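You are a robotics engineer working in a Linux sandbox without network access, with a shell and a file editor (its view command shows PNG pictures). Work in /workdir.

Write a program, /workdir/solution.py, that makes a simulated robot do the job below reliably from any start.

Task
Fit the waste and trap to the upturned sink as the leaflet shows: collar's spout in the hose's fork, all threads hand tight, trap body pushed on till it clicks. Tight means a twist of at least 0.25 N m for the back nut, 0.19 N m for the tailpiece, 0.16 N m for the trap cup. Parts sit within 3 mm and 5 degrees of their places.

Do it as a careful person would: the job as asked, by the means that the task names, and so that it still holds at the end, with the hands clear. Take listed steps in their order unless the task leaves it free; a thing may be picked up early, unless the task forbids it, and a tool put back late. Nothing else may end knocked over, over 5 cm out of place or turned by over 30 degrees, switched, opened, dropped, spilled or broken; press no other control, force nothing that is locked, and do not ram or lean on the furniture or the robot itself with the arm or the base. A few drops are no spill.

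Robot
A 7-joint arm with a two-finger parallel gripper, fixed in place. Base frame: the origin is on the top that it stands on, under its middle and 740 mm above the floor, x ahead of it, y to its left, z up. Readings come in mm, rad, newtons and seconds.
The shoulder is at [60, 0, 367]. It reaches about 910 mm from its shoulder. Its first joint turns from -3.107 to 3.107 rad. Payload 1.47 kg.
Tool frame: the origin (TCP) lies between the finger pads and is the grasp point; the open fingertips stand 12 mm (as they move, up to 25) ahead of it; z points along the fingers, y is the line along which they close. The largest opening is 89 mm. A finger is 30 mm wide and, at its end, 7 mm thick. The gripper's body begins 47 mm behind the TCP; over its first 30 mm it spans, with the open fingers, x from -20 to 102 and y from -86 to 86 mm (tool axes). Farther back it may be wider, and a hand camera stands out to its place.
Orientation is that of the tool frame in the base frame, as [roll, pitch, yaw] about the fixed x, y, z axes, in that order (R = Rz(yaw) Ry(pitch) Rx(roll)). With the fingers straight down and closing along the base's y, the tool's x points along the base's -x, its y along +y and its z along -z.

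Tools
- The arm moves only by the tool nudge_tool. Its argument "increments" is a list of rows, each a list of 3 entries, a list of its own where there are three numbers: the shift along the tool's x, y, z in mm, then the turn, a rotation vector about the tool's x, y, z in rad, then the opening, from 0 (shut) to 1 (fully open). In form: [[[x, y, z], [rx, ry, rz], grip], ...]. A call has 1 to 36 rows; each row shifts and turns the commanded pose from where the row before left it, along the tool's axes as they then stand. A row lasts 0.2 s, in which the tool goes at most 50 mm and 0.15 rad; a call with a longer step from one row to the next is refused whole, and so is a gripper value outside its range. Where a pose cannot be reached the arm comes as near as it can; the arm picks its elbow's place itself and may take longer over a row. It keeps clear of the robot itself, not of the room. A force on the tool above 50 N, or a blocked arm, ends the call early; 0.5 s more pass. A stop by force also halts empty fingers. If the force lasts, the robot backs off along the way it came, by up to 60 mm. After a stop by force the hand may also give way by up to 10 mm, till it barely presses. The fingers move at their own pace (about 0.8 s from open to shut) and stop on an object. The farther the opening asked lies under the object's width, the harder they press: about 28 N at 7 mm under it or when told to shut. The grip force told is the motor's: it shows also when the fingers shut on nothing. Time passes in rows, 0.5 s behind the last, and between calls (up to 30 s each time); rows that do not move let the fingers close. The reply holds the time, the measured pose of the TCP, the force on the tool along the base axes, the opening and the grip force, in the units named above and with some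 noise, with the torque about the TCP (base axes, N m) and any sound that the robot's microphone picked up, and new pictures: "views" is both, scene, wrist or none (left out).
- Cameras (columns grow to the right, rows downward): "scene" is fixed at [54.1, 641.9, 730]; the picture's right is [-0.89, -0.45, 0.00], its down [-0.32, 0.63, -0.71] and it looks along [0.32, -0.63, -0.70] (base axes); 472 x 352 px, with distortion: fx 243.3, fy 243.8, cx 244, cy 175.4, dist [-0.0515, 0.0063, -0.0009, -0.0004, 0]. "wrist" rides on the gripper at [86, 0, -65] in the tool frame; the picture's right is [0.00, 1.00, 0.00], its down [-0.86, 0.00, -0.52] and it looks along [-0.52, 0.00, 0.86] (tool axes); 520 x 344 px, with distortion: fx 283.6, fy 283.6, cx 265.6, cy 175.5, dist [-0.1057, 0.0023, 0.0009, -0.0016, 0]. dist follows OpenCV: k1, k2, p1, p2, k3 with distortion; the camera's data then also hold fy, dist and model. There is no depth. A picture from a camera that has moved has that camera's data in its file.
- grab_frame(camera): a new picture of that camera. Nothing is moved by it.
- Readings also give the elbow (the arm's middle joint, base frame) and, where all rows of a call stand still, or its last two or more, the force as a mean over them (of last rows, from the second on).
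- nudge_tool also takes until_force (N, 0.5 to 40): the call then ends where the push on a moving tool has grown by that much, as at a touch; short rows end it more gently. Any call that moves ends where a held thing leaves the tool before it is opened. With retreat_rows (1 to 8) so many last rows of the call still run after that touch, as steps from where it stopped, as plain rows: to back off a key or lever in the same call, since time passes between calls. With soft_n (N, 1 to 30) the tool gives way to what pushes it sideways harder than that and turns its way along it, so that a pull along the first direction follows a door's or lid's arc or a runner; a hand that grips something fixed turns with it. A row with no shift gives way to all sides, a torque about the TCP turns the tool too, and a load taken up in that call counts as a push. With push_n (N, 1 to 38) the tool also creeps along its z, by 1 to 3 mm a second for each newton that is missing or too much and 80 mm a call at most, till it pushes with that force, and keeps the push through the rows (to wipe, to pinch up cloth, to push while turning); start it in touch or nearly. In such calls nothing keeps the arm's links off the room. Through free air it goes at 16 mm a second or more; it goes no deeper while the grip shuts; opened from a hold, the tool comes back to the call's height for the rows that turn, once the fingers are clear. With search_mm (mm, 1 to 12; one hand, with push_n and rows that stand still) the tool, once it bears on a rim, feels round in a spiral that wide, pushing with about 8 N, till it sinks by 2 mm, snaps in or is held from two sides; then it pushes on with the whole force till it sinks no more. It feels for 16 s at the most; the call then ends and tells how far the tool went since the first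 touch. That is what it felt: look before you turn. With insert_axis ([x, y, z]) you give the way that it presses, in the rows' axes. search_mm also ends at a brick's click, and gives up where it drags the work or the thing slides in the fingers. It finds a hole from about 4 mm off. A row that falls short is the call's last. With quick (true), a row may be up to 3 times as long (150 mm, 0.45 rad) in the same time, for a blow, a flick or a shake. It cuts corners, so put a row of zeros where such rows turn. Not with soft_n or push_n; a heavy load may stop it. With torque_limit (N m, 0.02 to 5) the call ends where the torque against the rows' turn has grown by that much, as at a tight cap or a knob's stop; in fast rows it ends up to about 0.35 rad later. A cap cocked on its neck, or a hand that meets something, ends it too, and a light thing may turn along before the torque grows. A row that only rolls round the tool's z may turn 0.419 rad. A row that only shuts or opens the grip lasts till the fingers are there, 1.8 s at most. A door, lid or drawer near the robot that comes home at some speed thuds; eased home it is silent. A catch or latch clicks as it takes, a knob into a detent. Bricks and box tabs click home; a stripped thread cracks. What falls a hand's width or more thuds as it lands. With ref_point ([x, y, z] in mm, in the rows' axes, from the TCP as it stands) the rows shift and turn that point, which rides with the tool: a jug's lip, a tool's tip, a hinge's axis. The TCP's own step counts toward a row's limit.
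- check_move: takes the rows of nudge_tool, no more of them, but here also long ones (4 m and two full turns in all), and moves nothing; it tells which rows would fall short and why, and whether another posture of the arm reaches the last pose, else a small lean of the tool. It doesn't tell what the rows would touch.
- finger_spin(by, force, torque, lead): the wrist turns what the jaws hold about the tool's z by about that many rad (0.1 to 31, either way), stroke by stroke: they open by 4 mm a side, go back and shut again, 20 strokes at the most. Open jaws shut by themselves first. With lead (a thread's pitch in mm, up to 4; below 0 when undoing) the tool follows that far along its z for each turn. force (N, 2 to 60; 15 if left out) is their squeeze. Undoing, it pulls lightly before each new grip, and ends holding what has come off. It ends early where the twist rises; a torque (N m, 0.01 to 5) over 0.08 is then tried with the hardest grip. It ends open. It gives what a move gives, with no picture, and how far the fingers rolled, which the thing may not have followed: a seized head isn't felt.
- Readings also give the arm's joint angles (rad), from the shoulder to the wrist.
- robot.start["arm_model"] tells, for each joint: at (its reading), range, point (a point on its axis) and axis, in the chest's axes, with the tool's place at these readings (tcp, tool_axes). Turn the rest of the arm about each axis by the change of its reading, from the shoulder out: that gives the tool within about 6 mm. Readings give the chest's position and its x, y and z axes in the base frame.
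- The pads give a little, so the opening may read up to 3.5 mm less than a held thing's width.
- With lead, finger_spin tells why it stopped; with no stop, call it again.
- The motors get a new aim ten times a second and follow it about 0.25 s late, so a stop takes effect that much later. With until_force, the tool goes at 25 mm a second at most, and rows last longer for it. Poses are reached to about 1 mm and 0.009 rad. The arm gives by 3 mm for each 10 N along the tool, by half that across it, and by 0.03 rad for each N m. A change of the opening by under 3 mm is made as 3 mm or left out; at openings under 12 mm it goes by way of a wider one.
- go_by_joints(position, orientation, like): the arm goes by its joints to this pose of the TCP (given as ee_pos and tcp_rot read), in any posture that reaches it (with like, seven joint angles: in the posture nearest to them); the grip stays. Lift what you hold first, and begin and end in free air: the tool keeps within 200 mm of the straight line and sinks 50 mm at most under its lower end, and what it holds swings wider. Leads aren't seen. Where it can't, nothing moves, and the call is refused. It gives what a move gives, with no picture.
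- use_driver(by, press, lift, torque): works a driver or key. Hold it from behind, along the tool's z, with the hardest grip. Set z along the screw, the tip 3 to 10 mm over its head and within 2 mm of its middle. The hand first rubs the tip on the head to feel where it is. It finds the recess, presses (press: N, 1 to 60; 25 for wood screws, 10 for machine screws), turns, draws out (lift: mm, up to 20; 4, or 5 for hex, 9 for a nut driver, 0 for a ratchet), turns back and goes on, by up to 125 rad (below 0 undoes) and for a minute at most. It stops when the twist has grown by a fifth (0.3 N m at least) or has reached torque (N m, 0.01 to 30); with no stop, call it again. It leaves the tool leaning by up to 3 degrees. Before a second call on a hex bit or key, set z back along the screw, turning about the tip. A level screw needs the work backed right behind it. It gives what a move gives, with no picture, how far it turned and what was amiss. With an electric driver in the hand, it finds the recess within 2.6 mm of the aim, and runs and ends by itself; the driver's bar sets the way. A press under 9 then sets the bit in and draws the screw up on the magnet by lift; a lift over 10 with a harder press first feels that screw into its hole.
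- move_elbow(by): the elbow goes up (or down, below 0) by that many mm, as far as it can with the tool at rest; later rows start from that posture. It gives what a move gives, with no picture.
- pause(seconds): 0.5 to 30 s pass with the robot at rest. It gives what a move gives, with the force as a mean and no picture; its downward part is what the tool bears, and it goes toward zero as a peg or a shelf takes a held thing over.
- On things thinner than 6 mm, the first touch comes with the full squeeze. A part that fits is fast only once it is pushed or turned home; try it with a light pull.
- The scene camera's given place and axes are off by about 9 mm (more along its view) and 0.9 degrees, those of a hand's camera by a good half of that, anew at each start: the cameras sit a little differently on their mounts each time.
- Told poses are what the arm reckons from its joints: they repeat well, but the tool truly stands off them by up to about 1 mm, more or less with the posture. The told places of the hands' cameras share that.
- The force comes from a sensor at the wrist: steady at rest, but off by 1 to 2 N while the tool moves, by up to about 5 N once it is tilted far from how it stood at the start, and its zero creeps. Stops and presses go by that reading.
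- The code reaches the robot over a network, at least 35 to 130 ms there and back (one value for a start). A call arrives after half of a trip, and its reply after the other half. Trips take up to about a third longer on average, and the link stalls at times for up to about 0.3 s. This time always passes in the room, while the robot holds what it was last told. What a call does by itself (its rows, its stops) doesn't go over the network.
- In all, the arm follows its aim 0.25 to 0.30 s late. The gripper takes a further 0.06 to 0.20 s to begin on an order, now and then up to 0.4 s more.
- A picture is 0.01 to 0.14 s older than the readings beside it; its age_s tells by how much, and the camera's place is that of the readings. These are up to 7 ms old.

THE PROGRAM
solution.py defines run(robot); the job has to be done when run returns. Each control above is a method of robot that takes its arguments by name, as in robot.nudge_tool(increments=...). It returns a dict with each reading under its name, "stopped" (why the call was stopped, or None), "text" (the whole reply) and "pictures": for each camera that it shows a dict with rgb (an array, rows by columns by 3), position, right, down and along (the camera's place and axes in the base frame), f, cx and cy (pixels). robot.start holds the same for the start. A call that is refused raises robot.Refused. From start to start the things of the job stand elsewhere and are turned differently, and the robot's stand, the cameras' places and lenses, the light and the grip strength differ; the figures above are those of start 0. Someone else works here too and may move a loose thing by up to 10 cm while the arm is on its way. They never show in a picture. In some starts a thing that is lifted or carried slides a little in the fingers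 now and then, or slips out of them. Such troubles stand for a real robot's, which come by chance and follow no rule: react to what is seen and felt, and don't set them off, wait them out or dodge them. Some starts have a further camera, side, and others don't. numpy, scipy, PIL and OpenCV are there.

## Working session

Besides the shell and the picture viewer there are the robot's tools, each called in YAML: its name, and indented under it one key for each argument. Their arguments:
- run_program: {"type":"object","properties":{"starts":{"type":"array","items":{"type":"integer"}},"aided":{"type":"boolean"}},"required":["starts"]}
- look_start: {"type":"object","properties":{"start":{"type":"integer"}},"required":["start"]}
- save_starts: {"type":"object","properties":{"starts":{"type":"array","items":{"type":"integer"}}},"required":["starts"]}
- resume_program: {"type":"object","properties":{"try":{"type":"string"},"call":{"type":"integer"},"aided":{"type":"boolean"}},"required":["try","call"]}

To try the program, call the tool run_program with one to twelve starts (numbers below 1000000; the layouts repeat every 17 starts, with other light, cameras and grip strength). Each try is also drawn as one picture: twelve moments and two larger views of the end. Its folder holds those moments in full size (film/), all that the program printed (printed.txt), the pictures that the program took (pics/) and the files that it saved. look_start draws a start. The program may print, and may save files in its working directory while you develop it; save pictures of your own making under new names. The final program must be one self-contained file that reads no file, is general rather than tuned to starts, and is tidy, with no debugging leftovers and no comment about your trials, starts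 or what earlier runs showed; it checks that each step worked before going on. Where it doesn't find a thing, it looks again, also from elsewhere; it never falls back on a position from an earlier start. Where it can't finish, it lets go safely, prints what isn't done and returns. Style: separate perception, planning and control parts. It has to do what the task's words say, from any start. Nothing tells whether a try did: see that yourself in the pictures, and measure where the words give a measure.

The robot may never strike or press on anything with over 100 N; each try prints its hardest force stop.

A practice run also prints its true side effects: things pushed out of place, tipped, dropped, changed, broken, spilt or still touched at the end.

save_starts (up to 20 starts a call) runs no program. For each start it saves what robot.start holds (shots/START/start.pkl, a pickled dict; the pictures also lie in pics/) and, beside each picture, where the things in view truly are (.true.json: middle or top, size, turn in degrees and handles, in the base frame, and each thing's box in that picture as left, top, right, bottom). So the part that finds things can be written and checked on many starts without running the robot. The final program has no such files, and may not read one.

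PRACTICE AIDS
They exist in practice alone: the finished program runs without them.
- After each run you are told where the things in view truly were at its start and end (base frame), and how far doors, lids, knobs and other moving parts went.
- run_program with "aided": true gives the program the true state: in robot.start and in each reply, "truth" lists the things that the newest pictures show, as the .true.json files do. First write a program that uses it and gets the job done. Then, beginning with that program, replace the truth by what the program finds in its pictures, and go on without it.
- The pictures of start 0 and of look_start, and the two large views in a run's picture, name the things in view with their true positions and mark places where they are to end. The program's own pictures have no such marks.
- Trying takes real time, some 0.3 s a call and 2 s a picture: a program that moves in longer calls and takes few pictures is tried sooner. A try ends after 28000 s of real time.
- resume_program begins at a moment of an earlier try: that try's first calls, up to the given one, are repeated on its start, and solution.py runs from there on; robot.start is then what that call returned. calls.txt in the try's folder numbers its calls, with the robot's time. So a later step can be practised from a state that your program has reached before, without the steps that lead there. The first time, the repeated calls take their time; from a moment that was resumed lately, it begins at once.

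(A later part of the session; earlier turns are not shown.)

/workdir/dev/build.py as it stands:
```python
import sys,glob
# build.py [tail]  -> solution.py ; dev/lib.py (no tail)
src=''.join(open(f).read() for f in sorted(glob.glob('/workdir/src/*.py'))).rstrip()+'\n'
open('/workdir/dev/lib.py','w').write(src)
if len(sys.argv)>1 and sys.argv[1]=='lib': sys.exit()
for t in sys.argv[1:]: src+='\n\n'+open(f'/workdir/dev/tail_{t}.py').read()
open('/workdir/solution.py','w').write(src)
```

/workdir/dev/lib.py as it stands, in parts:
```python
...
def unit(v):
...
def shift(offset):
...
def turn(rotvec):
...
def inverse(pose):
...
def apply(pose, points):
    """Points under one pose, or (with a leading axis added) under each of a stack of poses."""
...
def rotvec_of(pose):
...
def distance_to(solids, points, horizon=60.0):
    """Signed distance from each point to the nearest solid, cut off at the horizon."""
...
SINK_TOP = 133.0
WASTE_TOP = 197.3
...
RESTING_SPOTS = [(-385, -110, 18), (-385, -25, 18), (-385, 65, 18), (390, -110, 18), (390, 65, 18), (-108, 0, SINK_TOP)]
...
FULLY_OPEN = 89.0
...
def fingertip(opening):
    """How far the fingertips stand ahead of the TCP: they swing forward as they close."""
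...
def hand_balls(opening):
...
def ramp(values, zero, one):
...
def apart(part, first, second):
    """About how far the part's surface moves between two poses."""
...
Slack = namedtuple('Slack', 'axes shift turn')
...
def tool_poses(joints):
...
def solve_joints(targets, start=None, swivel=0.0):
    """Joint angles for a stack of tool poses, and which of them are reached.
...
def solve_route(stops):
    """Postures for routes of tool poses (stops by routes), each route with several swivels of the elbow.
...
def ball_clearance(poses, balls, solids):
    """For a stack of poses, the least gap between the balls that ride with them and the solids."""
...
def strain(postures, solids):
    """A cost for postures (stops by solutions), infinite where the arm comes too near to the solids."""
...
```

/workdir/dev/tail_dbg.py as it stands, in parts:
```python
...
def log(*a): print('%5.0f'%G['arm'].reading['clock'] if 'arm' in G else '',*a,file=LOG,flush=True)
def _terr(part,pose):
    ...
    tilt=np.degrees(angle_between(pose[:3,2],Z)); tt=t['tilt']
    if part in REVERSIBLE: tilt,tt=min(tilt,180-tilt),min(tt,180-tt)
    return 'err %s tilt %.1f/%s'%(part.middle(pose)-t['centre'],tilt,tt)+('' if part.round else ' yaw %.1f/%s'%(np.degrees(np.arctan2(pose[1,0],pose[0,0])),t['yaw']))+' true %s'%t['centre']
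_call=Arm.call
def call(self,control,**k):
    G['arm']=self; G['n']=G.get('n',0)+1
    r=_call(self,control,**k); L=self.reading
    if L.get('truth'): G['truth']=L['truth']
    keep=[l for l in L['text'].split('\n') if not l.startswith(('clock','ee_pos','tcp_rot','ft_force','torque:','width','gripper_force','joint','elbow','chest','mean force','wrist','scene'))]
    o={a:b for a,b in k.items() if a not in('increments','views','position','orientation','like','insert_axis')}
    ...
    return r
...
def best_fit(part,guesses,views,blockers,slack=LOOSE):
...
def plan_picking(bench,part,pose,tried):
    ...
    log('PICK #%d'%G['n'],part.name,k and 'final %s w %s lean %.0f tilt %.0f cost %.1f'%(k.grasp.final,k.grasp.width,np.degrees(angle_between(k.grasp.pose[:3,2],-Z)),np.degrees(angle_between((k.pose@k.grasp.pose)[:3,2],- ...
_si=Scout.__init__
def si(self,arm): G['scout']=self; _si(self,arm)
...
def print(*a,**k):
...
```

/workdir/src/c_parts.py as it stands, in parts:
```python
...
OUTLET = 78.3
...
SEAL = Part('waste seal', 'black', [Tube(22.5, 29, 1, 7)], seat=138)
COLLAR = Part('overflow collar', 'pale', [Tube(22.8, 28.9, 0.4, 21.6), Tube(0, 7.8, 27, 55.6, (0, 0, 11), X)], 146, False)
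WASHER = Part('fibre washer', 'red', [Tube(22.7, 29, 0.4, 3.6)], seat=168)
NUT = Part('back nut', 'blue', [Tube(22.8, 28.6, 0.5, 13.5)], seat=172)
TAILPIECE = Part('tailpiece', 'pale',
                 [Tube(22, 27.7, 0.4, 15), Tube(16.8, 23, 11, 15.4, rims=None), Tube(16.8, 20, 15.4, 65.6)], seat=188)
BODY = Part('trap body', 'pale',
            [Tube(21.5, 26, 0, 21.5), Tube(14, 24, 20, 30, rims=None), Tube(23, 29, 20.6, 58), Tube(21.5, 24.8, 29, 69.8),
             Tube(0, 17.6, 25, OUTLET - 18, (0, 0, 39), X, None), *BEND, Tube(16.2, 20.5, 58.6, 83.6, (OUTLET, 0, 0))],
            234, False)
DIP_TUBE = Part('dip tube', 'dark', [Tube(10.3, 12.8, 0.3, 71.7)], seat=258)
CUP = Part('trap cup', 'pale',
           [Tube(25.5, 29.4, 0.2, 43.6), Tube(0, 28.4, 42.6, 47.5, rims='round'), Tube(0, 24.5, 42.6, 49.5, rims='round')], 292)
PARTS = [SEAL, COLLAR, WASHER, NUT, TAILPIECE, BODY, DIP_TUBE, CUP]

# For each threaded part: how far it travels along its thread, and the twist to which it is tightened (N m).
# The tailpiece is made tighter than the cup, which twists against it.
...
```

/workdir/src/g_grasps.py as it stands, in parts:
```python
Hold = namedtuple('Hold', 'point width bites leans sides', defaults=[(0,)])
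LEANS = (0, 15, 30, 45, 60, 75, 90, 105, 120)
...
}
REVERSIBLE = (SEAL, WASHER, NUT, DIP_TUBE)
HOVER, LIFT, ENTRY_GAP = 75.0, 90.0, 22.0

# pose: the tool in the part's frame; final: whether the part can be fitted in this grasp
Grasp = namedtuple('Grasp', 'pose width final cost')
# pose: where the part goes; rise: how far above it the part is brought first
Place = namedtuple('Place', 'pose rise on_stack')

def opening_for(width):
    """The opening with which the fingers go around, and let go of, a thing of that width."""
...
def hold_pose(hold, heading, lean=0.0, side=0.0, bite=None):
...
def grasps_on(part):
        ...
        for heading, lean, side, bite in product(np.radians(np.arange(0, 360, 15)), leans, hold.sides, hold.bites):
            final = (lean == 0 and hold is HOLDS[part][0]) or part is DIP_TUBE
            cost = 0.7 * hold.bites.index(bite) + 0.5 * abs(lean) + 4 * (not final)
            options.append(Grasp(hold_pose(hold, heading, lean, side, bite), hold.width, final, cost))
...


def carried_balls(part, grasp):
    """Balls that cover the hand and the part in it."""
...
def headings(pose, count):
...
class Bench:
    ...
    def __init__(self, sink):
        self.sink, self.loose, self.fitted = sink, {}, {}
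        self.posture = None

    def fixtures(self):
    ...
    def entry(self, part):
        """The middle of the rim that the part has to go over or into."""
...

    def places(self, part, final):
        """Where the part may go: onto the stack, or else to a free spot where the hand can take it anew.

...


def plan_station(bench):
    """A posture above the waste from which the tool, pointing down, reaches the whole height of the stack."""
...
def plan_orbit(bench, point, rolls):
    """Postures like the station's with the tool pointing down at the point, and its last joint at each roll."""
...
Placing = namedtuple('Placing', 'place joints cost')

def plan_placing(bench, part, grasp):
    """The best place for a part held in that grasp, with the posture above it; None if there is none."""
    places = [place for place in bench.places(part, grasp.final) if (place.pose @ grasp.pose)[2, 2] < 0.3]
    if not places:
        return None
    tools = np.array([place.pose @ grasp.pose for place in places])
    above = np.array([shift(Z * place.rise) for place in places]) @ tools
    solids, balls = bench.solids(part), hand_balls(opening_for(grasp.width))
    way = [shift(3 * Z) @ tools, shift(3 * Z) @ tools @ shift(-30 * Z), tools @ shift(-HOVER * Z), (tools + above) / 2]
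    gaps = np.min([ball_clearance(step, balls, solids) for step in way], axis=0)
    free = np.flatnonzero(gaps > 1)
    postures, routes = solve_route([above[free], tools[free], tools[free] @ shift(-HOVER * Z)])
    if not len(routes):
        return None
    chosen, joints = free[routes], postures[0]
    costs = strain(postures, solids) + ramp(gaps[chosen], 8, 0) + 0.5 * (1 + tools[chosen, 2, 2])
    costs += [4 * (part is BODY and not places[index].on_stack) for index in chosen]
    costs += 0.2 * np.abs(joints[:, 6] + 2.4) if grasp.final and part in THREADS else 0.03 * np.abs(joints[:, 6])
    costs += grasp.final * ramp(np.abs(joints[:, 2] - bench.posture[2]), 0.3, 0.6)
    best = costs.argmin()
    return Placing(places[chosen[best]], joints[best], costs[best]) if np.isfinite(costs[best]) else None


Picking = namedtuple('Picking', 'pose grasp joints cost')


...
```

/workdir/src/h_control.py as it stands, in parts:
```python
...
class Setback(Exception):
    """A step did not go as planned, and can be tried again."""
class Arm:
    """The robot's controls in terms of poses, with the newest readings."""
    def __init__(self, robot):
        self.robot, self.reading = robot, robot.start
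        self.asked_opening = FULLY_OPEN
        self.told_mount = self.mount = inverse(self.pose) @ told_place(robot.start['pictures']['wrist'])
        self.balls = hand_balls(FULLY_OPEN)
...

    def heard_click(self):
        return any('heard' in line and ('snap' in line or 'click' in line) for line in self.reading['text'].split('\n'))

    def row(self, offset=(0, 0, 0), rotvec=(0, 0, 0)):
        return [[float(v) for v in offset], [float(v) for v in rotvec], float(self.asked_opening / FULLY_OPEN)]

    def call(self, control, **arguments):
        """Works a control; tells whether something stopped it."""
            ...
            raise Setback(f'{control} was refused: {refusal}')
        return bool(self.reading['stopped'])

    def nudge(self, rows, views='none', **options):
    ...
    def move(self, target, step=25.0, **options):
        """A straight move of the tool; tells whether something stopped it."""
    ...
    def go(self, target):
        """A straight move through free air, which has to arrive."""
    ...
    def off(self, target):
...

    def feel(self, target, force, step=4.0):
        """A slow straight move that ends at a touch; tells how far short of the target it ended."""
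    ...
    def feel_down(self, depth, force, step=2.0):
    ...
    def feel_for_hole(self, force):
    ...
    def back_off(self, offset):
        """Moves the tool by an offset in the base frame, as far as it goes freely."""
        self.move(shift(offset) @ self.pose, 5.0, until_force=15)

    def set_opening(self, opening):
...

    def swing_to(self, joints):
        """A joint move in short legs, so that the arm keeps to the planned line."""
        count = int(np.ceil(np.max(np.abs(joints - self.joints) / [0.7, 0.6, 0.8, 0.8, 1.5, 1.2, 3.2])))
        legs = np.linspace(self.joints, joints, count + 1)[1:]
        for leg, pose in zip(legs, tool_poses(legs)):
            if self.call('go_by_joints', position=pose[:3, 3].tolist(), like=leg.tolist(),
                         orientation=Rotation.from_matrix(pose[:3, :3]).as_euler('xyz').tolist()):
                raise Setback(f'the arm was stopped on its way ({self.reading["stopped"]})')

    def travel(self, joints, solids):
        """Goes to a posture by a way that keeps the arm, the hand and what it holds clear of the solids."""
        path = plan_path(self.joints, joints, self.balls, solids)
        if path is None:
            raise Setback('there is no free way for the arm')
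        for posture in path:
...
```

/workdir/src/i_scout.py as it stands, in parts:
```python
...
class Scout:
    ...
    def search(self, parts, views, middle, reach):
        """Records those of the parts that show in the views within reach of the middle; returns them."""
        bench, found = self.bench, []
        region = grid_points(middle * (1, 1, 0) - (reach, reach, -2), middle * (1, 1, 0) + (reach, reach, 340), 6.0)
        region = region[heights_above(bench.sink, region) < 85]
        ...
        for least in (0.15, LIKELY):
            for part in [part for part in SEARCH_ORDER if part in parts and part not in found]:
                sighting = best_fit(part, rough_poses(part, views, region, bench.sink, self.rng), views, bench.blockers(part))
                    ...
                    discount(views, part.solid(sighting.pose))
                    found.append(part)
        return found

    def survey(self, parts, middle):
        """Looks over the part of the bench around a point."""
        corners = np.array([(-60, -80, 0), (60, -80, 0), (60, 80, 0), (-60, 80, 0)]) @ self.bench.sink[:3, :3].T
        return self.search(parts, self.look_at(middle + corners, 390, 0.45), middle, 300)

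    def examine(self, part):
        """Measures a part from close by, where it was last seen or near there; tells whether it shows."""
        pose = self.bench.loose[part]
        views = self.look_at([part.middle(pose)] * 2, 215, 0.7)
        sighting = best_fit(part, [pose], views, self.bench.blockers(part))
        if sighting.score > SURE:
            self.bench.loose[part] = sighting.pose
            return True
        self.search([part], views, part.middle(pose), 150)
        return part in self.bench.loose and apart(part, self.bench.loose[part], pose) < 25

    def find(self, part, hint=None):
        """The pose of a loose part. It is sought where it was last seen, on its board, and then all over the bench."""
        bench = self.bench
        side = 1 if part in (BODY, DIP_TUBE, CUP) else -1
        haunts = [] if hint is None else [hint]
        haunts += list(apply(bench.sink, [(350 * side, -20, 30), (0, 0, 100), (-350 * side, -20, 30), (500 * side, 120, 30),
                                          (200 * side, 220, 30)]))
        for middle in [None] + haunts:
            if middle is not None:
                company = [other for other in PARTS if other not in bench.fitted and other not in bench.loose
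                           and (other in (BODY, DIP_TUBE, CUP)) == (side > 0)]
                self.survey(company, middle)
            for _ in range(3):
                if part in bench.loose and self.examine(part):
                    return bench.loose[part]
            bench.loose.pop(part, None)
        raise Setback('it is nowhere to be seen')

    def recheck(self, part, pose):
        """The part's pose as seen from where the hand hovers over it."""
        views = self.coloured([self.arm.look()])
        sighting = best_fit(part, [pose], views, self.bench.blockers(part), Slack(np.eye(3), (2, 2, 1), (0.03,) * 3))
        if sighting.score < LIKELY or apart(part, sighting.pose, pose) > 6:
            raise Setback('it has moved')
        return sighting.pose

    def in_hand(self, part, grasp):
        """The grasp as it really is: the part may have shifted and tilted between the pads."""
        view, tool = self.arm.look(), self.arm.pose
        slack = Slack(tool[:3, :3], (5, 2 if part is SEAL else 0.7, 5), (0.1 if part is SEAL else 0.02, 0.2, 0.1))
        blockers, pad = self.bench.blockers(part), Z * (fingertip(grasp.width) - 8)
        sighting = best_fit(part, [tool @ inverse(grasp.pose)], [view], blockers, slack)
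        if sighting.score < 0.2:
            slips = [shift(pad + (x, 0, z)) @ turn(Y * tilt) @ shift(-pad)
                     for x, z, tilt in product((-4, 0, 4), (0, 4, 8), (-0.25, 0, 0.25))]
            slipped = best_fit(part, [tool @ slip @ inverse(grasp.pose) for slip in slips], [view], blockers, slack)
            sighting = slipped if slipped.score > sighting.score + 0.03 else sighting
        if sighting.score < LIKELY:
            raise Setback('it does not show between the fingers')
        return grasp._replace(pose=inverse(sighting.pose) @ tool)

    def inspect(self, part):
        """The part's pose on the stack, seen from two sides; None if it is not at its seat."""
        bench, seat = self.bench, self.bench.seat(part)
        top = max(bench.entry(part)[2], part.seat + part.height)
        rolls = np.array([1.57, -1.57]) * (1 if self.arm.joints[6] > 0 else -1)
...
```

```bash
cd /workdir
python3 - <<'E'
def sub(p,a,b,n=1):
    s=open(p).read(); assert s.count(a)>=1,(p,a); open(p,'w').write(s.replace(a,b))
def between(p,a,b,new):
    s=open(p).read(); i=s.index(a); j=s.index(b,i) if b else len(s); open(p,'w').write(s[:i]+new+s[j:])

p='src/c_parts.py'
sub(p,"""PARTS = [SEAL, COLLAR, WASHER, NUT, TAILPIECE, BODY, DIP_TUBE, CUP]
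""","""WASTE_PARTS, TRAP_PARTS = [SEAL, COLLAR, WASHER, NUT, TAILPIECE], [BODY, DIP_TUBE, CUP]
""")
between(p,"# For each threaded part",None,'''# How far above its seat a part stops when it is set on: on its thread or its catch, or, for the seal, where
# the finger inside it meets the waste.
STAND_OFF = {SEAL: WASTE_TOP - SEAL.seat, NUT: 12, TAILPIECE: 9, BODY: 1.5, CUP: 9}
# The twist to which the threads are tightened (N m). The tailpiece is made tighter than the cup, which twists it.
TWISTS = {NUT: 0.45, TAILPIECE: 0.5, CUP: 0.3}
PITCH = 3.0


''')

p='src/g_grasps.py'
between(p,"Hold = namedtuple","REVERSIBLE",'''Hold = namedtuple('Hold', 'point width bites leans cost sides', defaults=[0, (0,)])
LEANS = (0, 15, 30, 45, 60, 75, 90, 105, 120)

# Where each part may be held: a point on an axis, the width there, how far the fingertips may reach
# past that point, how far the tool may lean off the axis (degrees), how unsteady the hold is, and how far
# beside the axis the tool stands. The seal is too soft for a grip across it, so it is pinched by its wall.
HOLDS = {
    SEAL: [Hold((0, 0, 4), 11.5, (2.5, 1), LEANS[:1], 0, (-22.9, 22.9))],
    COLLAR: [Hold((0, 0, 11), 57, (7, 2), LEANS[:3])],
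    WASHER: [Hold((0, 0, 2), 57, (3.5, 2, 1), LEANS[:2])],
    NUT: [Hold((0, 0, 7), 56.5, (4, 1), LEANS[:3])],
    TAILPIECE: [Hold((0, 0, 48), 39, (12, 6), LEANS[:8])],
    BODY: [Hold((0, 0, 50), 57, (14,), LEANS[:1]), Hold((0, 0, 75), 48.5, (10, 5), LEANS[3:]),
           Hold((OUTLET, 0, 75), 40, (10, 5), LEANS, 0.7), Hold((0, 0, 3), 51, (10, 5), LEANS[5:], 3)],
    DIP_TUBE: [Hold((0, 0, 62), 25, (9, 4), LEANS[:8])],
    CUP: [Hold((0, 0, 32), 57.5, (13, 6), LEANS[:8])],
}
''')
sub(p,"""REVERSIBLE = (SEAL, WASHER, NUT, DIP_TUBE)
""","""REVERSIBLE = (SEAL, WASHER, NUT, DIP_TUBE)
FASTENED = (NUT, TAILPIECE, BODY, CUP)
""")
sub(p,"""            final = (lean == 0 and hold is HOLDS[part][0]) or part is DIP_TUBE
            cost = 0.7 * hold.bites.index(bite) + 0.5 * abs(lean) + 4 * (not final)""",
"""            final = (lean == 0 and hold is HOLDS[part][0]) or part not in FASTENED
            cost = hold.cost + 0.7 * hold.bites.index(bite) + min(0.5 * abs(lean), 0.6) + 0.3 * (lean != 0) + 4 * (not final)""")
sub(p,"""        self.posture = None
""","""        self.posture, self.spots = None, list(RESTING_SPOTS)
""")
between(p,"    def places(","def plan_station",'''    def on_stack(self, part, pose):
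        """Whether the part stands about upright over the waste."""
        return np.linalg.norm(pose[:2, 3] - self.entry(part)[:2]) < 15 and abs(pose[2, 2]) > 0.9

    def lift(self, part, pose):
        """How far the part stands above its seat."""
        return part.middle(pose)[2] - part.centre[2] - part.seat

    def is_seated(self, part, pose):
        seat = self.seat(part)
        turned = np.arccos(min(abs(pose[2, 2]), 1)) if part.round else np.linalg.norm(rotvec_of(inverse(seat) @ pose))
        return np.linalg.norm(part.middle(pose) - part.middle(seat)) < 3 and turned < np.radians(4.5)

    def is_threaded_on(self, part, pose):
        return part in TWISTS and self.on_stack(part, pose) and self.lift(part, pose) < STAND_OFF[part] - 1.5

    def places(self, part, final):
        """Where the part may go: onto the stack, or else to a free spot where the hand can take it anew.

        The nut and the trap body can also wait on the stack, turned any way.
        """
        places = []
        if final or part in (NUT, BODY):
            pose = shift(Z * STAND_OFF.get(part, 0)) @ self.seat(part)
            rise = self.entry(part)[2] + ENTRY_GAP - pose[2, 3]
            places += [Place(option, rise, None) for option in headings(pose, 1 if final and not part.round else 24)]
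        for spot in [] if final else self.spots:
            pose = shift(apply(self.sink, spot))
            if distance_to(self.parts(part), pose[:3, 3] + 20 * Z, 90.0) > 75:
                attitudes = [np.eye(4)]
                if part is BODY:
                    attitudes = [shift(29 * Z) @ turn(X * side * np.pi / 2) @ shift(-part.centre) for side in (-1, 1)]
                places += [Place(option @ attitude, 40, spot) for attitude in attitudes for option in headings(pose, 12)]
        return places


''')
sub(p,"""# pose: where the part goes; rise: how far above it the part is brought first
Place = namedtuple('Place', 'pose rise on_stack')""","""# pose: where the part goes; rise: how far above it the part is brought first; spot: the resting spot, if it is one
Place = namedtuple('Place', 'pose rise spot')""")
between(p,"def plan_placing","Picking = namedtuple",'''def plan_placing(bench, part, grasp):
    """The best place for a part held in that grasp, with the posture above it; None if there is none."""
    places = [place for place in bench.places(part, grasp.final) if (place.pose @ grasp.pose)[2, 2] < 0.3]
    if not places:
        return None
    tools = np.array([place.pose @ grasp.pose for place in places])
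    above = np.array([shift(Z * place.rise) for place in places]) @ tools
    lowest = np.array([shift(Z * (8 if place.spot else 3)) for place in places]) @ tools
    solids, balls = bench.solids(part), hand_balls(opening_for(grasp.width))
    way = [lowest, lowest @ shift(-30 * Z), tools @ shift(-HOVER * Z), (tools + above) / 2]
    gaps = np.min([ball_clearance(step, balls, solids) for step in way], axis=0)
    free = np.flatnonzero(gaps > 1)
    postures, routes = solve_route([above[free], tools[free], tools[free] @ shift(-HOVER * Z)])
    if not len(routes):
        return None
    chosen, joints = free[routes], postures[0]
    detours = np.array([0 if not place.spot else 4 if part is BODY else 1 + (place.spot[2] < SINK_TOP) for place in places])
    costs = strain(postures, solids) + (detours + ramp(gaps, 12, 0) + 0.5 * (1 + tools[:, 2, 2]))[chosen]
    costs += 0.2 * np.abs(joints[:, 6] + 2.4) if grasp.final and part in TWISTS else 0.03 * np.abs(joints[:, 6])
    costs += grasp.final * ramp(np.abs(joints[:, 2] - bench.posture[2]), 0.3, 0.6)
    best = costs.argmin()
    return Placing(places[chosen[best]], joints[best], costs[best]) if np.isfinite(costs[best]) else None


''')

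p='src/h_control.py'
between(p,"    def swing_to(","    def travel(",'''    def swing_to(self, joints):
        """A joint move in short legs, so that the arm keeps to the planned line. A refused leg is gone straight."""
        count = int(np.ceil(np.max(np.abs(joints - self.joints) / [0.7, 0.6, 0.8, 0.8, 1.5, 1.2, 3.2])))
        legs = np.linspace(self.joints, joints, count + 1)[1:]
        for leg, pose in zip(legs, tool_poses(legs)):
            try:
                stopped = self.call('go_by_joints', position=pose[:3, 3].tolist(), like=leg.tolist(),
                                    orientation=Rotation.from_matrix(pose[:3, :3]).as_euler('xyz').tolist())
            except Setback:
                stopped = self.move(pose)
            if stopped:
                raise Setback(f'the arm was stopped on its way ({self.reading["stopped"]})')

''')
sub(p,"def feel(self, target, force, step=4.0):","def feel(self, target, force, step=3.0):")
sub(p,'''        """Moves the tool by an offset in the base frame, as far as it goes freely."""
        self.move(shift(offset) @ self.pose, 5.0, until_force=15)''','''        """Moves the tool by an offset in the base frame, as far as it goes freely; tells whether that is all the way."""
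        return self.feel(shift(offset) @ self.pose, 15, 5.0) < 5''')

p='src/i_scout.py'
between(p,"    def survey(","    def recheck(",'''    def survey(self, parts, middle):
        """Looks over the part of the bench around a point."""
        corners = np.array([(-60, -80, 0), (60, -80, 0), (60, 80, 0), (-60, 80, 0)]) @ self.bench.sink[:3, :3].T
        self.search(parts, self.look_at(middle + corners, 390, 0.45), middle, 300)

    def survey_boards(self):
        for parts, side in ((TRAP_PARTS, 1), (WASTE_PARTS, -1)):
            self.survey(parts, apply(self.bench.sink, (350 * side, -20, 30)))

    def examine(self, part):
        """Measures a part from close by, where it was last seen or near there; tells whether it shows."""
        pose = self.bench.loose[part]
        views = self.look_at([part.middle(pose)] * 2, 215, 0.7)
        sighting = best_fit(part, [pose], views, self.bench.blockers(part))
        if sighting.score > SURE:
            self.bench.loose[part] = sighting.pose
            return True
        self.search([part], views, part.middle(pose), 150)
        return part in self.bench.loose and apart(part, self.bench.loose[part], pose) < 25

    def inspect(self, part):
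        """Measures a part on the stack from two sides; tells whether it shows there."""
        bench, pose = self.bench, self.bench.loose[part]
        top = max(bench.entry(part)[2], part.seat + bench.lift(part, pose) + part.height)
        rolls = np.array([1.57, -1.57]) * (1 if self.arm.joints[6] > 0 else -1)
        views = self.look_from(plan_orbit(bench, (*bench.entry(part)[:2], top + 50), rolls), bench.solids())
        sighting = best_fit(part, [pose], views, bench.blockers(part), Slack(np.eye(3), (2, 2, 3), (0.03, 0.03, 0.1)))
        if sighting.score < SURE:
            lifts = np.arange(0, bench.entry(part)[2] - part.seat + 12, 6) - bench.lift(part, pose)
            sighting = best_fit(part, [shift(Z * lift) @ pose for lift in lifts], views, bench.blockers(part))
        if sighting.score > SURE:
            bench.loose[part] = sighting.pose
        return sighting.score > SURE

    def find(self, part, hint=None):
        """The pose of a loose part. It is sought where it was last seen, on its board, and then all over the bench."""
        bench = self.bench
        if part in bench.loose and bench.on_stack(part, bench.loose[part]) and self.inspect(part):
            return bench.loose[part]
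        company, side = (TRAP_PARTS, 1) if part in TRAP_PARTS else (WASTE_PARTS, -1)
        haunts = [] if hint is None else [hint]
        haunts += list(apply(bench.sink, [(350 * side, -20, 30), (0, 0, 100), (-350 * side, -20, 30), (500 * side, 120, 30),
                                          (200 * side, 220, 30)]))
        for middle in [None] + haunts:
            if middle is not None:
                self.survey([other for other in company if other not in {**bench.fitted, **bench.loose}], middle)
            for _ in range(3):
                if part in bench.loose and self.examine(part):
                    return bench.loose[part]
            bench.loose.pop(part, None)
        raise Setback('it is nowhere to be seen')

''')
between(p,"    def in_hand(",None,'''    def in_hand(self, part, grasp):
        """The grasp as it really is: the part may have slid and tilted between the pads."""
        view, tool = self.arm.look(), self.arm.pose
        slack = Slack(tool[:3, :3], (5, 2 if part is SEAL else 0.7, 5), (0.1 if part is SEAL else 0.02, 0.2, 0.1))
        blockers, pad = self.bench.blockers(part), Z * (fingertip(grasp.width) - 8)
        sighting = best_fit(part, [tool @ inverse(grasp.pose)], [view], blockers, slack)
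        if sighting.score < 0.18:
            down = unit(-tool[2, :3] * (1, 0, 1))
            slides = [X * 5, X * -5, X * 0] + [way * length for way in [Z] + [down] * (down[2] < 0.97)
                                               for length in (5, 10, 15, 20, 26)]
            slips = [shift(pad + slide) @ turn(Y * tilt) @ shift(-pad) for slide, tilt in product(slides, (-0.25, 0, 0.25))]
            slipped = best_fit(part, [tool @ slip @ inverse(grasp.pose) for slip in slips], [view], blockers, slack)
            sighting = slipped if slipped.score > sighting.score + 0.03 else sighting
        if sighting.score < LIKELY:
            raise Setback('it does not show between the fingers')
        return grasp._replace(pose=inverse(sighting.pose) @ tool)


''')
sub(p,'''"""Records those of the parts that show in the views within reach of the middle; returns them."""''','''"""Records those of the parts that show in the views within reach of the middle."""''')
sub(p,"        bench, found = self.bench, []\n","        bench = self.bench\n")
sub(p,"part in parts and part not in found]","part in parts and part not in bench.loose]")
sub(p,"                    found.append(part)\n        return found\n","")
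E
cat > src/j_fitter.py <<'E'
# part, grasp: what the hand holds, and how; tool, joints, pose: where it was taken
Load = namedtuple('Load', 'part grasp tool joints pose')


class Fitter:
    """Takes the parts one by one and fits them."""

    def __init__(self, arm, scout):
        self.arm, self.scout, self.bench = arm, scout, scout.bench
        self.load, self.fastened = None, set()

    def fit(self, part):
        """Works on a part till it is seen in its seat, trying again after setbacks; tells whether it is done."""
        bench, tried, hint = self.bench, [], None
        for _ in range(14):
            try:
                pose = self.scout.find(part, hint)
                if bench.is_seated(part, pose) and (part in self.fastened or part not in FASTENED):
                    bench.fitted[part] = bench.loose.pop(part)
                    return True
                hint = part.middle(pose)
                if bench.is_threaded_on(part, pose):
                    self.screw_down(part, bench.lift(part, pose))
                else:
                    self.pick(part, pose, tried)
                    self.put()
            except Setback as setback:
                print(f'{part.name}: {setback}')
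                hint = self.recover(hint)
        return False

    def held_pose(self):
        return self.arm.pose @ inverse(self.load.grasp.pose)

    def lift(self):
        return self.bench.lift(self.load.part, self.held_pose())

    def check_grip(self, width):
        if abs(self.arm.opening - width) > 4:
            raise Setback(f'the fingers hold {self.arm.opening:.0f} mm, not {width:.0f}')

    def check_load(self):
        """Checks that the part is still held, and measures how."""
        part, grasp = self.load[:2]
        self.check_grip(grasp.width)
        self.load = self.load._replace(grasp=self.scout.in_hand(part, grasp))
        self.arm.balls = carried_balls(part, self.load.grasp)

    def pick(self, part, pose, tried):
        """Takes the part and lifts it."""
        arm, picking = self.arm, plan_picking(self.bench, part, pose, tried)
        if picking is None:
            raise Setback('the hand cannot get at it')
        grasp = picking.grasp
        tried.append(picking.pose @ grasp.pose)
        arm.travel(picking.joints, self.bench.solids())
        arm.set_opening(opening_for(grasp.width))
        pose = self.bench.loose[part] = self.scout.recheck(part, picking.pose)
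        arm.go(pose @ grasp.pose @ shift(-45 * Z))
        if arm.feel(pose @ grasp.pose, 5) > 3:
            raise Setback('the fingers met something on the way down')
        arm.set_opening(0)
        self.check_grip(grasp.width)
        self.load = Load(part, grasp, arm.pose, arm.joints, self.bench.loose.pop(part))
        if not arm.back_off(25 * Z):
            raise Setback('it does not come free')
        arm.move(shift(Z * (LIFT - 25)) @ arm.pose, 15)
        self.check_load()

    def put(self):
        """Brings the held part to its place, and fastens it there if it is held for that."""
        part, grasp = self.load[:2]
        placing = plan_placing(self.bench, part, grasp)
        if placing is None:
            raise Setback('it cannot be put down as it is held')
        self.arm.travel(placing.joints, self.bench.solids())
        self.lower(placing.place)
        if grasp.final and part in TWISTS:
            self.start_thread()
            lift = self.lift()
            self.let_go(self.held_pose())
            self.screw_down(part, lift)
            return
        if grasp.final and part is BODY:
            self.push_home()
        self.let_go(self.bench.seat(part) if part is SEAL else self.held_pose())
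        self.withdraw()

    def let_go(self, pose=None):
        """Opens the fingers, and records where the held part is left."""
        if self.load and pose is not None:
            self.bench.loose[self.load.part] = pose
        self.arm.set_opening(opening_for(self.load.grasp.width if self.load else self.arm.opening))
        self.load, self.arm.balls = None, hand_balls(FULLY_OPEN)

    def withdraw(self):
        arm = self.arm
        arm.back_off(-30 * arm.pose[:3, 2])
        arm.move(arm.pose @ shift(-Z * (HOVER - 30)))

    def lower(self, place):
        """Lowers the held part by touch till it rests in place, or on the start of its thread or catch."""
        arm, margin = self.arm, 15 if place.spot else 3

        def gap():
            self.check_grip(self.load.grasp.width)
            return self.held_pose()[2, 3] - place.pose[2, 3]

        for _ in range(1 if place.spot else 3):
            self.check_load()
            arm.go(shift(Z * (place.rise - 12)) @ place.pose @ self.load.grasp.pose)
            arm.feel_down(gap() + 6, 4)
            if gap() > margin and not place.spot:
                arm.feel_for_hole(8)
                if gap() > margin:
                    arm.feel_down(gap() + 6, 6)
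            if gap() < margin:
                return
            arm.back_off(Z * (place.rise - gap()))
        if place.spot:
            self.bench.spots.remove(place.spot)
        raise Setback('it does not go into its place')

    def push_home(self):
        """Pushes the trap body onto the tailpiece till it clicks."""
        for force in (36, 40):
            self.arm.feel_down(16, force, 1.5)
            if self.arm.heard_click():
                self.fastened.add(BODY)
                return
        raise Setback('it did not click')

    def start_thread(self):
        """Turns the part as it is held, and checks that the thread draws it on."""
        before, angle = self.lift(), min(5.0, 2.7 - self.arm.joints[6])
        self.arm.turn_part(self.load.grasp, angle, 4)
        if before - self.lift() < 0.4 * PITCH * angle / (2 * np.pi):
            raise Setback('its thread does not take')

    def screw_down(self, part, lift):
        """Takes a part that stands on its thread, so far above its seat, squarely, spins it down and tightens it."""
        arm, hold, seat = self.arm, HOLDS[part][0], self.bench.seat(part)
        arm.set_opening(opening_for(hold.width))
        tool = shift(seat[:3, 3] + Z * lift) @ hold_pose(hold, np.arctan2(arm.pose[1, 0], arm.pose[0, 0]))
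        arm.go(shift(Z * (arm.pose[2, 3] - tool[2, 3])) @ tool)
        if arm.feel(tool, 5) > 3:
            raise Setback('the fingers met something on the way down')
        for _ in range(5):
            if arm.call('finger_spin', by=12, force=15, torque=0.12, lead=PITCH) or 'twist' in arm.reading['text']:
                break
        self.bench.loose[part] = seat
        self.tighten(hold.width, TWISTS[part])
        self.fastened.add(part)
        self.let_go()
        self.withdraw()

    def tighten(self, width, wanted):
        """Turns the part in small steps till the wrist feels the wanted twist."""
        arm = self.arm
        for _ in range(3):
            arm.set_opening(opening_for(width))
            arm.roll_to(-1.0)
            rest = arm.twist()
            arm.set_opening(0)
            self.check_grip(width)
            twist = 0
            while arm.joints[6] < 2.0:
                angle = 0.04 if twist > 0.08 else 0.12
                arm.nudge([arm.row(Z * PITCH * angle / (2 * np.pi), Z * angle)])
                twist = arm.twist() - rest
                if twist > wanted:
                    return
        raise Setback('it does not come tight')

    def put_back(self):
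        """Leaves the held part where it was taken, or where it is if it does not come away from there."""
        arm, load = self.arm, self.load
        if arm.off(load.tool) > 10 and arm.back_off(25 * Z):
            arm.travel(solve_joints((shift(45 * Z) @ load.tool)[None], load.joints)[0][0], self.bench.solids())
            arm.feel(shift(-3 * Z) @ load.tool, 4, 2.0)
            self.let_go(load.pose)
        else:
            self.let_go(self.held_pose())

    def recover(self, hint):
        """Frees the hand after a setback; returns where the part should be sought."""
        arm = self.arm
        try:
            if self.load and arm.opening < 4:
                part, pose = self.load.part, self.held_pose()
                hint = part.middle(pose) * (1, 1, 0) + 60 * Z
                self.let_go(shift(-Z * self.lift()) @ pose if self.bench.on_stack(part, pose) else None)
            elif self.load:
                self.put_back()
            else:
                self.let_go()
            self.withdraw()
        except Setback as setback:
            print(f'freeing the hand: {setback}')
        return hint


def run(robot):
    arm = Arm(robot)
    scout, left = Scout(arm), WASTE_PARTS + TRAP_PARTS
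    try:
        scout.find_sink()
        scout.survey_boards()
        fitter = Fitter(arm, scout)
        while left and fitter.fit(left[0]):
            print(f'{left.pop(0).name}: fitted')
    except Setback as setback:
        print(setback)
    print('not done: ' + ', '.join(part.name for part in left) if left else 'The waste and trap are fitted.')
E
grep -n "PARTS\b" src/*.py dev/tail_dbg.py dev/data.py | head -20; grep -n "THREADS\|on_stack" src/*.py | head -20
```

```text
src/c_parts.py:63:WASTE_PARTS, TRAP_PARTS = [SEAL, COLLAR, WASHER, NUT, TAILPIECE], [BODY, DIP_TUBE, CUP]
src/i_scout.py:90:        for parts, side in ((TRAP_PARTS, 1), (WASTE_PARTS, -1)):
src/i_scout.py:123:        company, side = (TRAP_PARTS, 1) if part in TRAP_PARTS else (WASTE_PARTS, -1)
src/j_fitter.py:205:    scout, left = Scout(arm), WASTE_PARTS + TRAP_PARTS
dev/data.py:18:BYNAME={p.name:p for p in PARTS}
src/g_grasps.py:94:    def on_stack(self, part, pose):
src/g_grasps.py:108:        return part in TWISTS and self.on_stack(part, pose) and self.lift(part, pose) < STAND_OFF[part] - 1.5
src/i_scout.py:121:        if part in bench.loose and bench.on_stack(part, bench.loose[part]) and self.inspect(part):
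src/j_fitter.py:192:                self.let_go(shift(-Z * self.lift()) @ pose if self.bench.on_stack(part, pose) else None)
```

```bash
cd /workdir && python3 - <<'E'
def sub(p,a,b,n=1):
    s=open(p).read(); assert s.count(a)>=1,(p,a); open(p,'w').write(s.replace(a,b))
sub('dev/data.py',"BYNAME=","PARTS=WASTE_PARTS+TRAP_PARTS\nBYNAME=")
p='src/j_fitter.py'
sub(p,"""                    self.screw_down(part, bench.lift(part, pose))
""","""                    self.arm.travel(plan_orbit(bench, hint + Z * (part.height / 2 + 40), [0])[0], bench.solids())
                    self.screw_down(part, bench.lift(part, pose))
""")
sub(p,"""        self.lower(placing.place)
""","""        self.arm.clicked = False
        self.lower(placing.place)
""")
sub(p,"self.arm.heard_click()","self.arm.clicked")
p='src/h_control.py'
sub(p,"""    def heard_click(self):
        return any('heard' in line and ('snap' in line or 'click' in line) for line in self.reading['text'].split('\\n'))

""","")
sub(p,"""        return bool(self.reading['stopped'])""","""        sounds = ' '.join(line for line in self.reading['text'].split('\\n') if 'heard' in line)
        self.clicked |= 'snap' in sounds or 'click' in sounds
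        return bool(self.reading['stopped'])""")
sub(p,"        self.asked_opening = FULLY_OPEN\n","        self.asked_opening, self.clicked = FULLY_OPEN, False\n")
sub(p,"15, 5.0) < 5","12, 4.0) < 5")
p='dev/tail_dbg.py'
sub(p,"    r=_call(self,control,**k); L=self.reading\n","""    try: r=_call(self,control,**k)
    except Setback as e: log('   #%d REFUSED'%G['n'],e,self.joints.round(2).tolist(),np.round(k.get('like',0),2).tolist()); raise
    L=self.reading
""")
sub(p,"'wrist','scene'))]","'wrist','scene','stops so far'))]")
sub(p,"_si=Scout","""_pl=plan_placing
def plan_placing(bench,part,grasp):
    import sys
    k=_pl(bench,part,grasp)
    if sys._getframe(1).f_code.co_name=='put': log('PLACE #%d'%G['n'],k and (k.place.spot,k.joints,round(k.cost,1)))
    return k
_si=Scout""")
E
python3 dev/build.py dbg; cat dev/t20.py; cd dev; OMP_NUM_THREADS=1 python3 t20.py 2>&1 | tail -60
```

```text
from t5 import *
P={}
for f in ('10','32'): P.update(pickle.load(open(f'/workdir/v/poses{f}.pkl','rb')))
for s in eval(sys.argv[1]):
    b=Bench(true_sink(s)); b.posture=plan_station(b); print(b.posture); b.loose={p:P[s,p.name] for p in PARTS}; row='%2d'%s
    if s==11: b.loose[TAILPIECE]=b.sink@shift((-258,-200,10))@turn(X*.38)
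    for p in PARTS:
        t=time.time(); k=plan_picking(b,p,b.loose[p],[]); t=time.time()-t
        if k is None: row+='|   NONE       '
        else:
            tool=k.pose@k.grasp.pose; lean=np.degrees(angle_between(k.grasp.pose[:3,2],-Z))
            gap=ball_clearance(tool[None],hand_balls(opening_for(k.grasp.width)),b.solids(p))[0]
            row+='|%s%2.0f %2.0f %3.1f %2.0f'%(' ' if k.grasp.final else '*',lean,np.degrees(angle_between(tool[:3,2],-Z)),k.cost,gap)
        if t>5: row+='(%ds)'%t
        del b.loose[p]; b.fitted[p]=b.seat(p)
    print(row,flush=True)
Traceback (most recent call last):
  File "/workdir/dev/t20.py", line 4, in <module>
    for s in eval(sys.argv[1]):
                  ~~~~~~~~^^^
IndexError: list index out of range
```

```bash
cd /workdir/dev; sed -i 's/; print(b.posture)//' t20.py; (OMP_NUM_THREADS=1 python3 t20.py "range(0,9)" > /tmp/a.txt 2>&1 &  OMP_NUM_THREADS=1 python3 t20.py "range(9,17)" > /tmp/b.txt 2>&1; wait; cat /tmp/a.txt /tmp/b.txt)
```

```text
 0|  0  1 1.0  7|  0  1 0.6  6|  0  3 0.7  7|  0  2 1.8  6|  0  1 0.4 37|*45  4 4.9 42(5s)|  0  1 0.2 53|  0  1 0.1 21
 1|  0 11 1.0  7|  0  0 0.2  6|  0  2 0.3  8|*15 18 5.7  2|  0  0 0.0 19|  0  0 0.0 28|  0  1 0.1 48|  0  1 0.0 20
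 2|  0  2 0.8  6|  0  0 0.1  7|  0  2 0.3  7|  0  2 1.3  7|  0  1 0.3 37|*90  4 5.6  8|  0  1 0.1 13|*15  3 5.6 20
 3|  0 10 1.0  6|  0  0 0.1  7|  0 13 1.2  3|  0  3 0.8  6|  0 22 0.1 35|*60 31 5.2 11(5s)|  0  0 0.1 34|  0  0 0.0 20
 4|  0 11 1.7  3|  0  1 0.5  6|  0  2 0.5  8|  0  3 1.0  5|  0  1 0.2 37|*90 25 5.6 24| 60 12 2.0 12|  0  0 0.2 13
 5|  0  0 0.9  8|  0  1 0.1  7|  0 13 1.1  3|  0  3 0.8  6|  0  0 0.0 38|*75 16 5.3 14|  0  1 0.1  9|  0  2 0.0 18
 6|  0 11 1.3  4|  0 14 0.1  9|  0  3 0.4  7|  0  3 0.7  4|*45 26 6.1 17|*75 18 5.4 13|  0  0 0.3 15|  0  1 0.0 20
 7|  0  1 1.0  6|  0  0 0.3  6|  0  1 0.4  8|  0  2 1.1  5|  0 26 0.1 32|  0  0 0.0 34| 90  5 3.1  7|  0  1 0.0 20
 8|  0 11 2.4  3|  0  1 1.6  2|  0  1 0.3  7|  0  3 1.5  6|  0  0 1.2 37|*60 37 6.0  9| 30 30 1.3 37|  0 18 0.8 18
 9|  0  0 0.8  7|  0  0 0.4  5|  0  3 0.5  6|  0  2 0.3  6|  0  0 0.0 30|  0  0 0.0 26|  0  0 0.3 10|  0  2 0.0 19
10|  0  1 0.8  7|  0  0 0.1  7|  0  2 1.3  3|  0  3 1.3  6|*30 30 5.7 33|*90  4 11.9 17|  0  1 0.1 22|*30 31 5.7 16
11|  0  0 0.9  7|  0  1 0.4  5|  0 18 0.9  4|  0  3 1.2  4|  0 22 0.1 39|  0  1 0.0 14| 15 15 0.8 50|  0  2 0.0  8
12|  0  1 0.8  6|  0  1 0.2  6|  0  1 0.3  8|  0  3 0.8  5|  0  1 0.0 21|*90  8 6.6  6| 30 30 1.6 20|*30 30 5.7 16
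13|  0  0 2.3  2|  0  1 0.5  5|  0  1 0.3  8|  0  3 0.6  4|*90 12 7.2  5|*75 26 5.5  6| 15 15 0.8  7|  0  1 0.0 12
14|  0 12 1.8  3|  0  1 0.3  6| 15  6 2.1  1|*15 17 6.1  2|*45 45 6.1 22|*90  6 5.6 13|  0  1 0.1 15|*15 14 7.1  3
15|  0  2 0.8  7|  0  0 0.3  6|  0 11 1.9  0|*30  4 5.7  9|  0  1 0.0 38|*90 24 5.6  7| 30 40 2.9  1|  0 19 2.0  1
16|  0  1 2.4  1|  0  2 0.8  3|  0 10 1.2  3|  0  3 0.1  7|  0  1 0.0 20|*75 14 6.0  8|  0  1 0.1 16|  0  1 0.0 20
```

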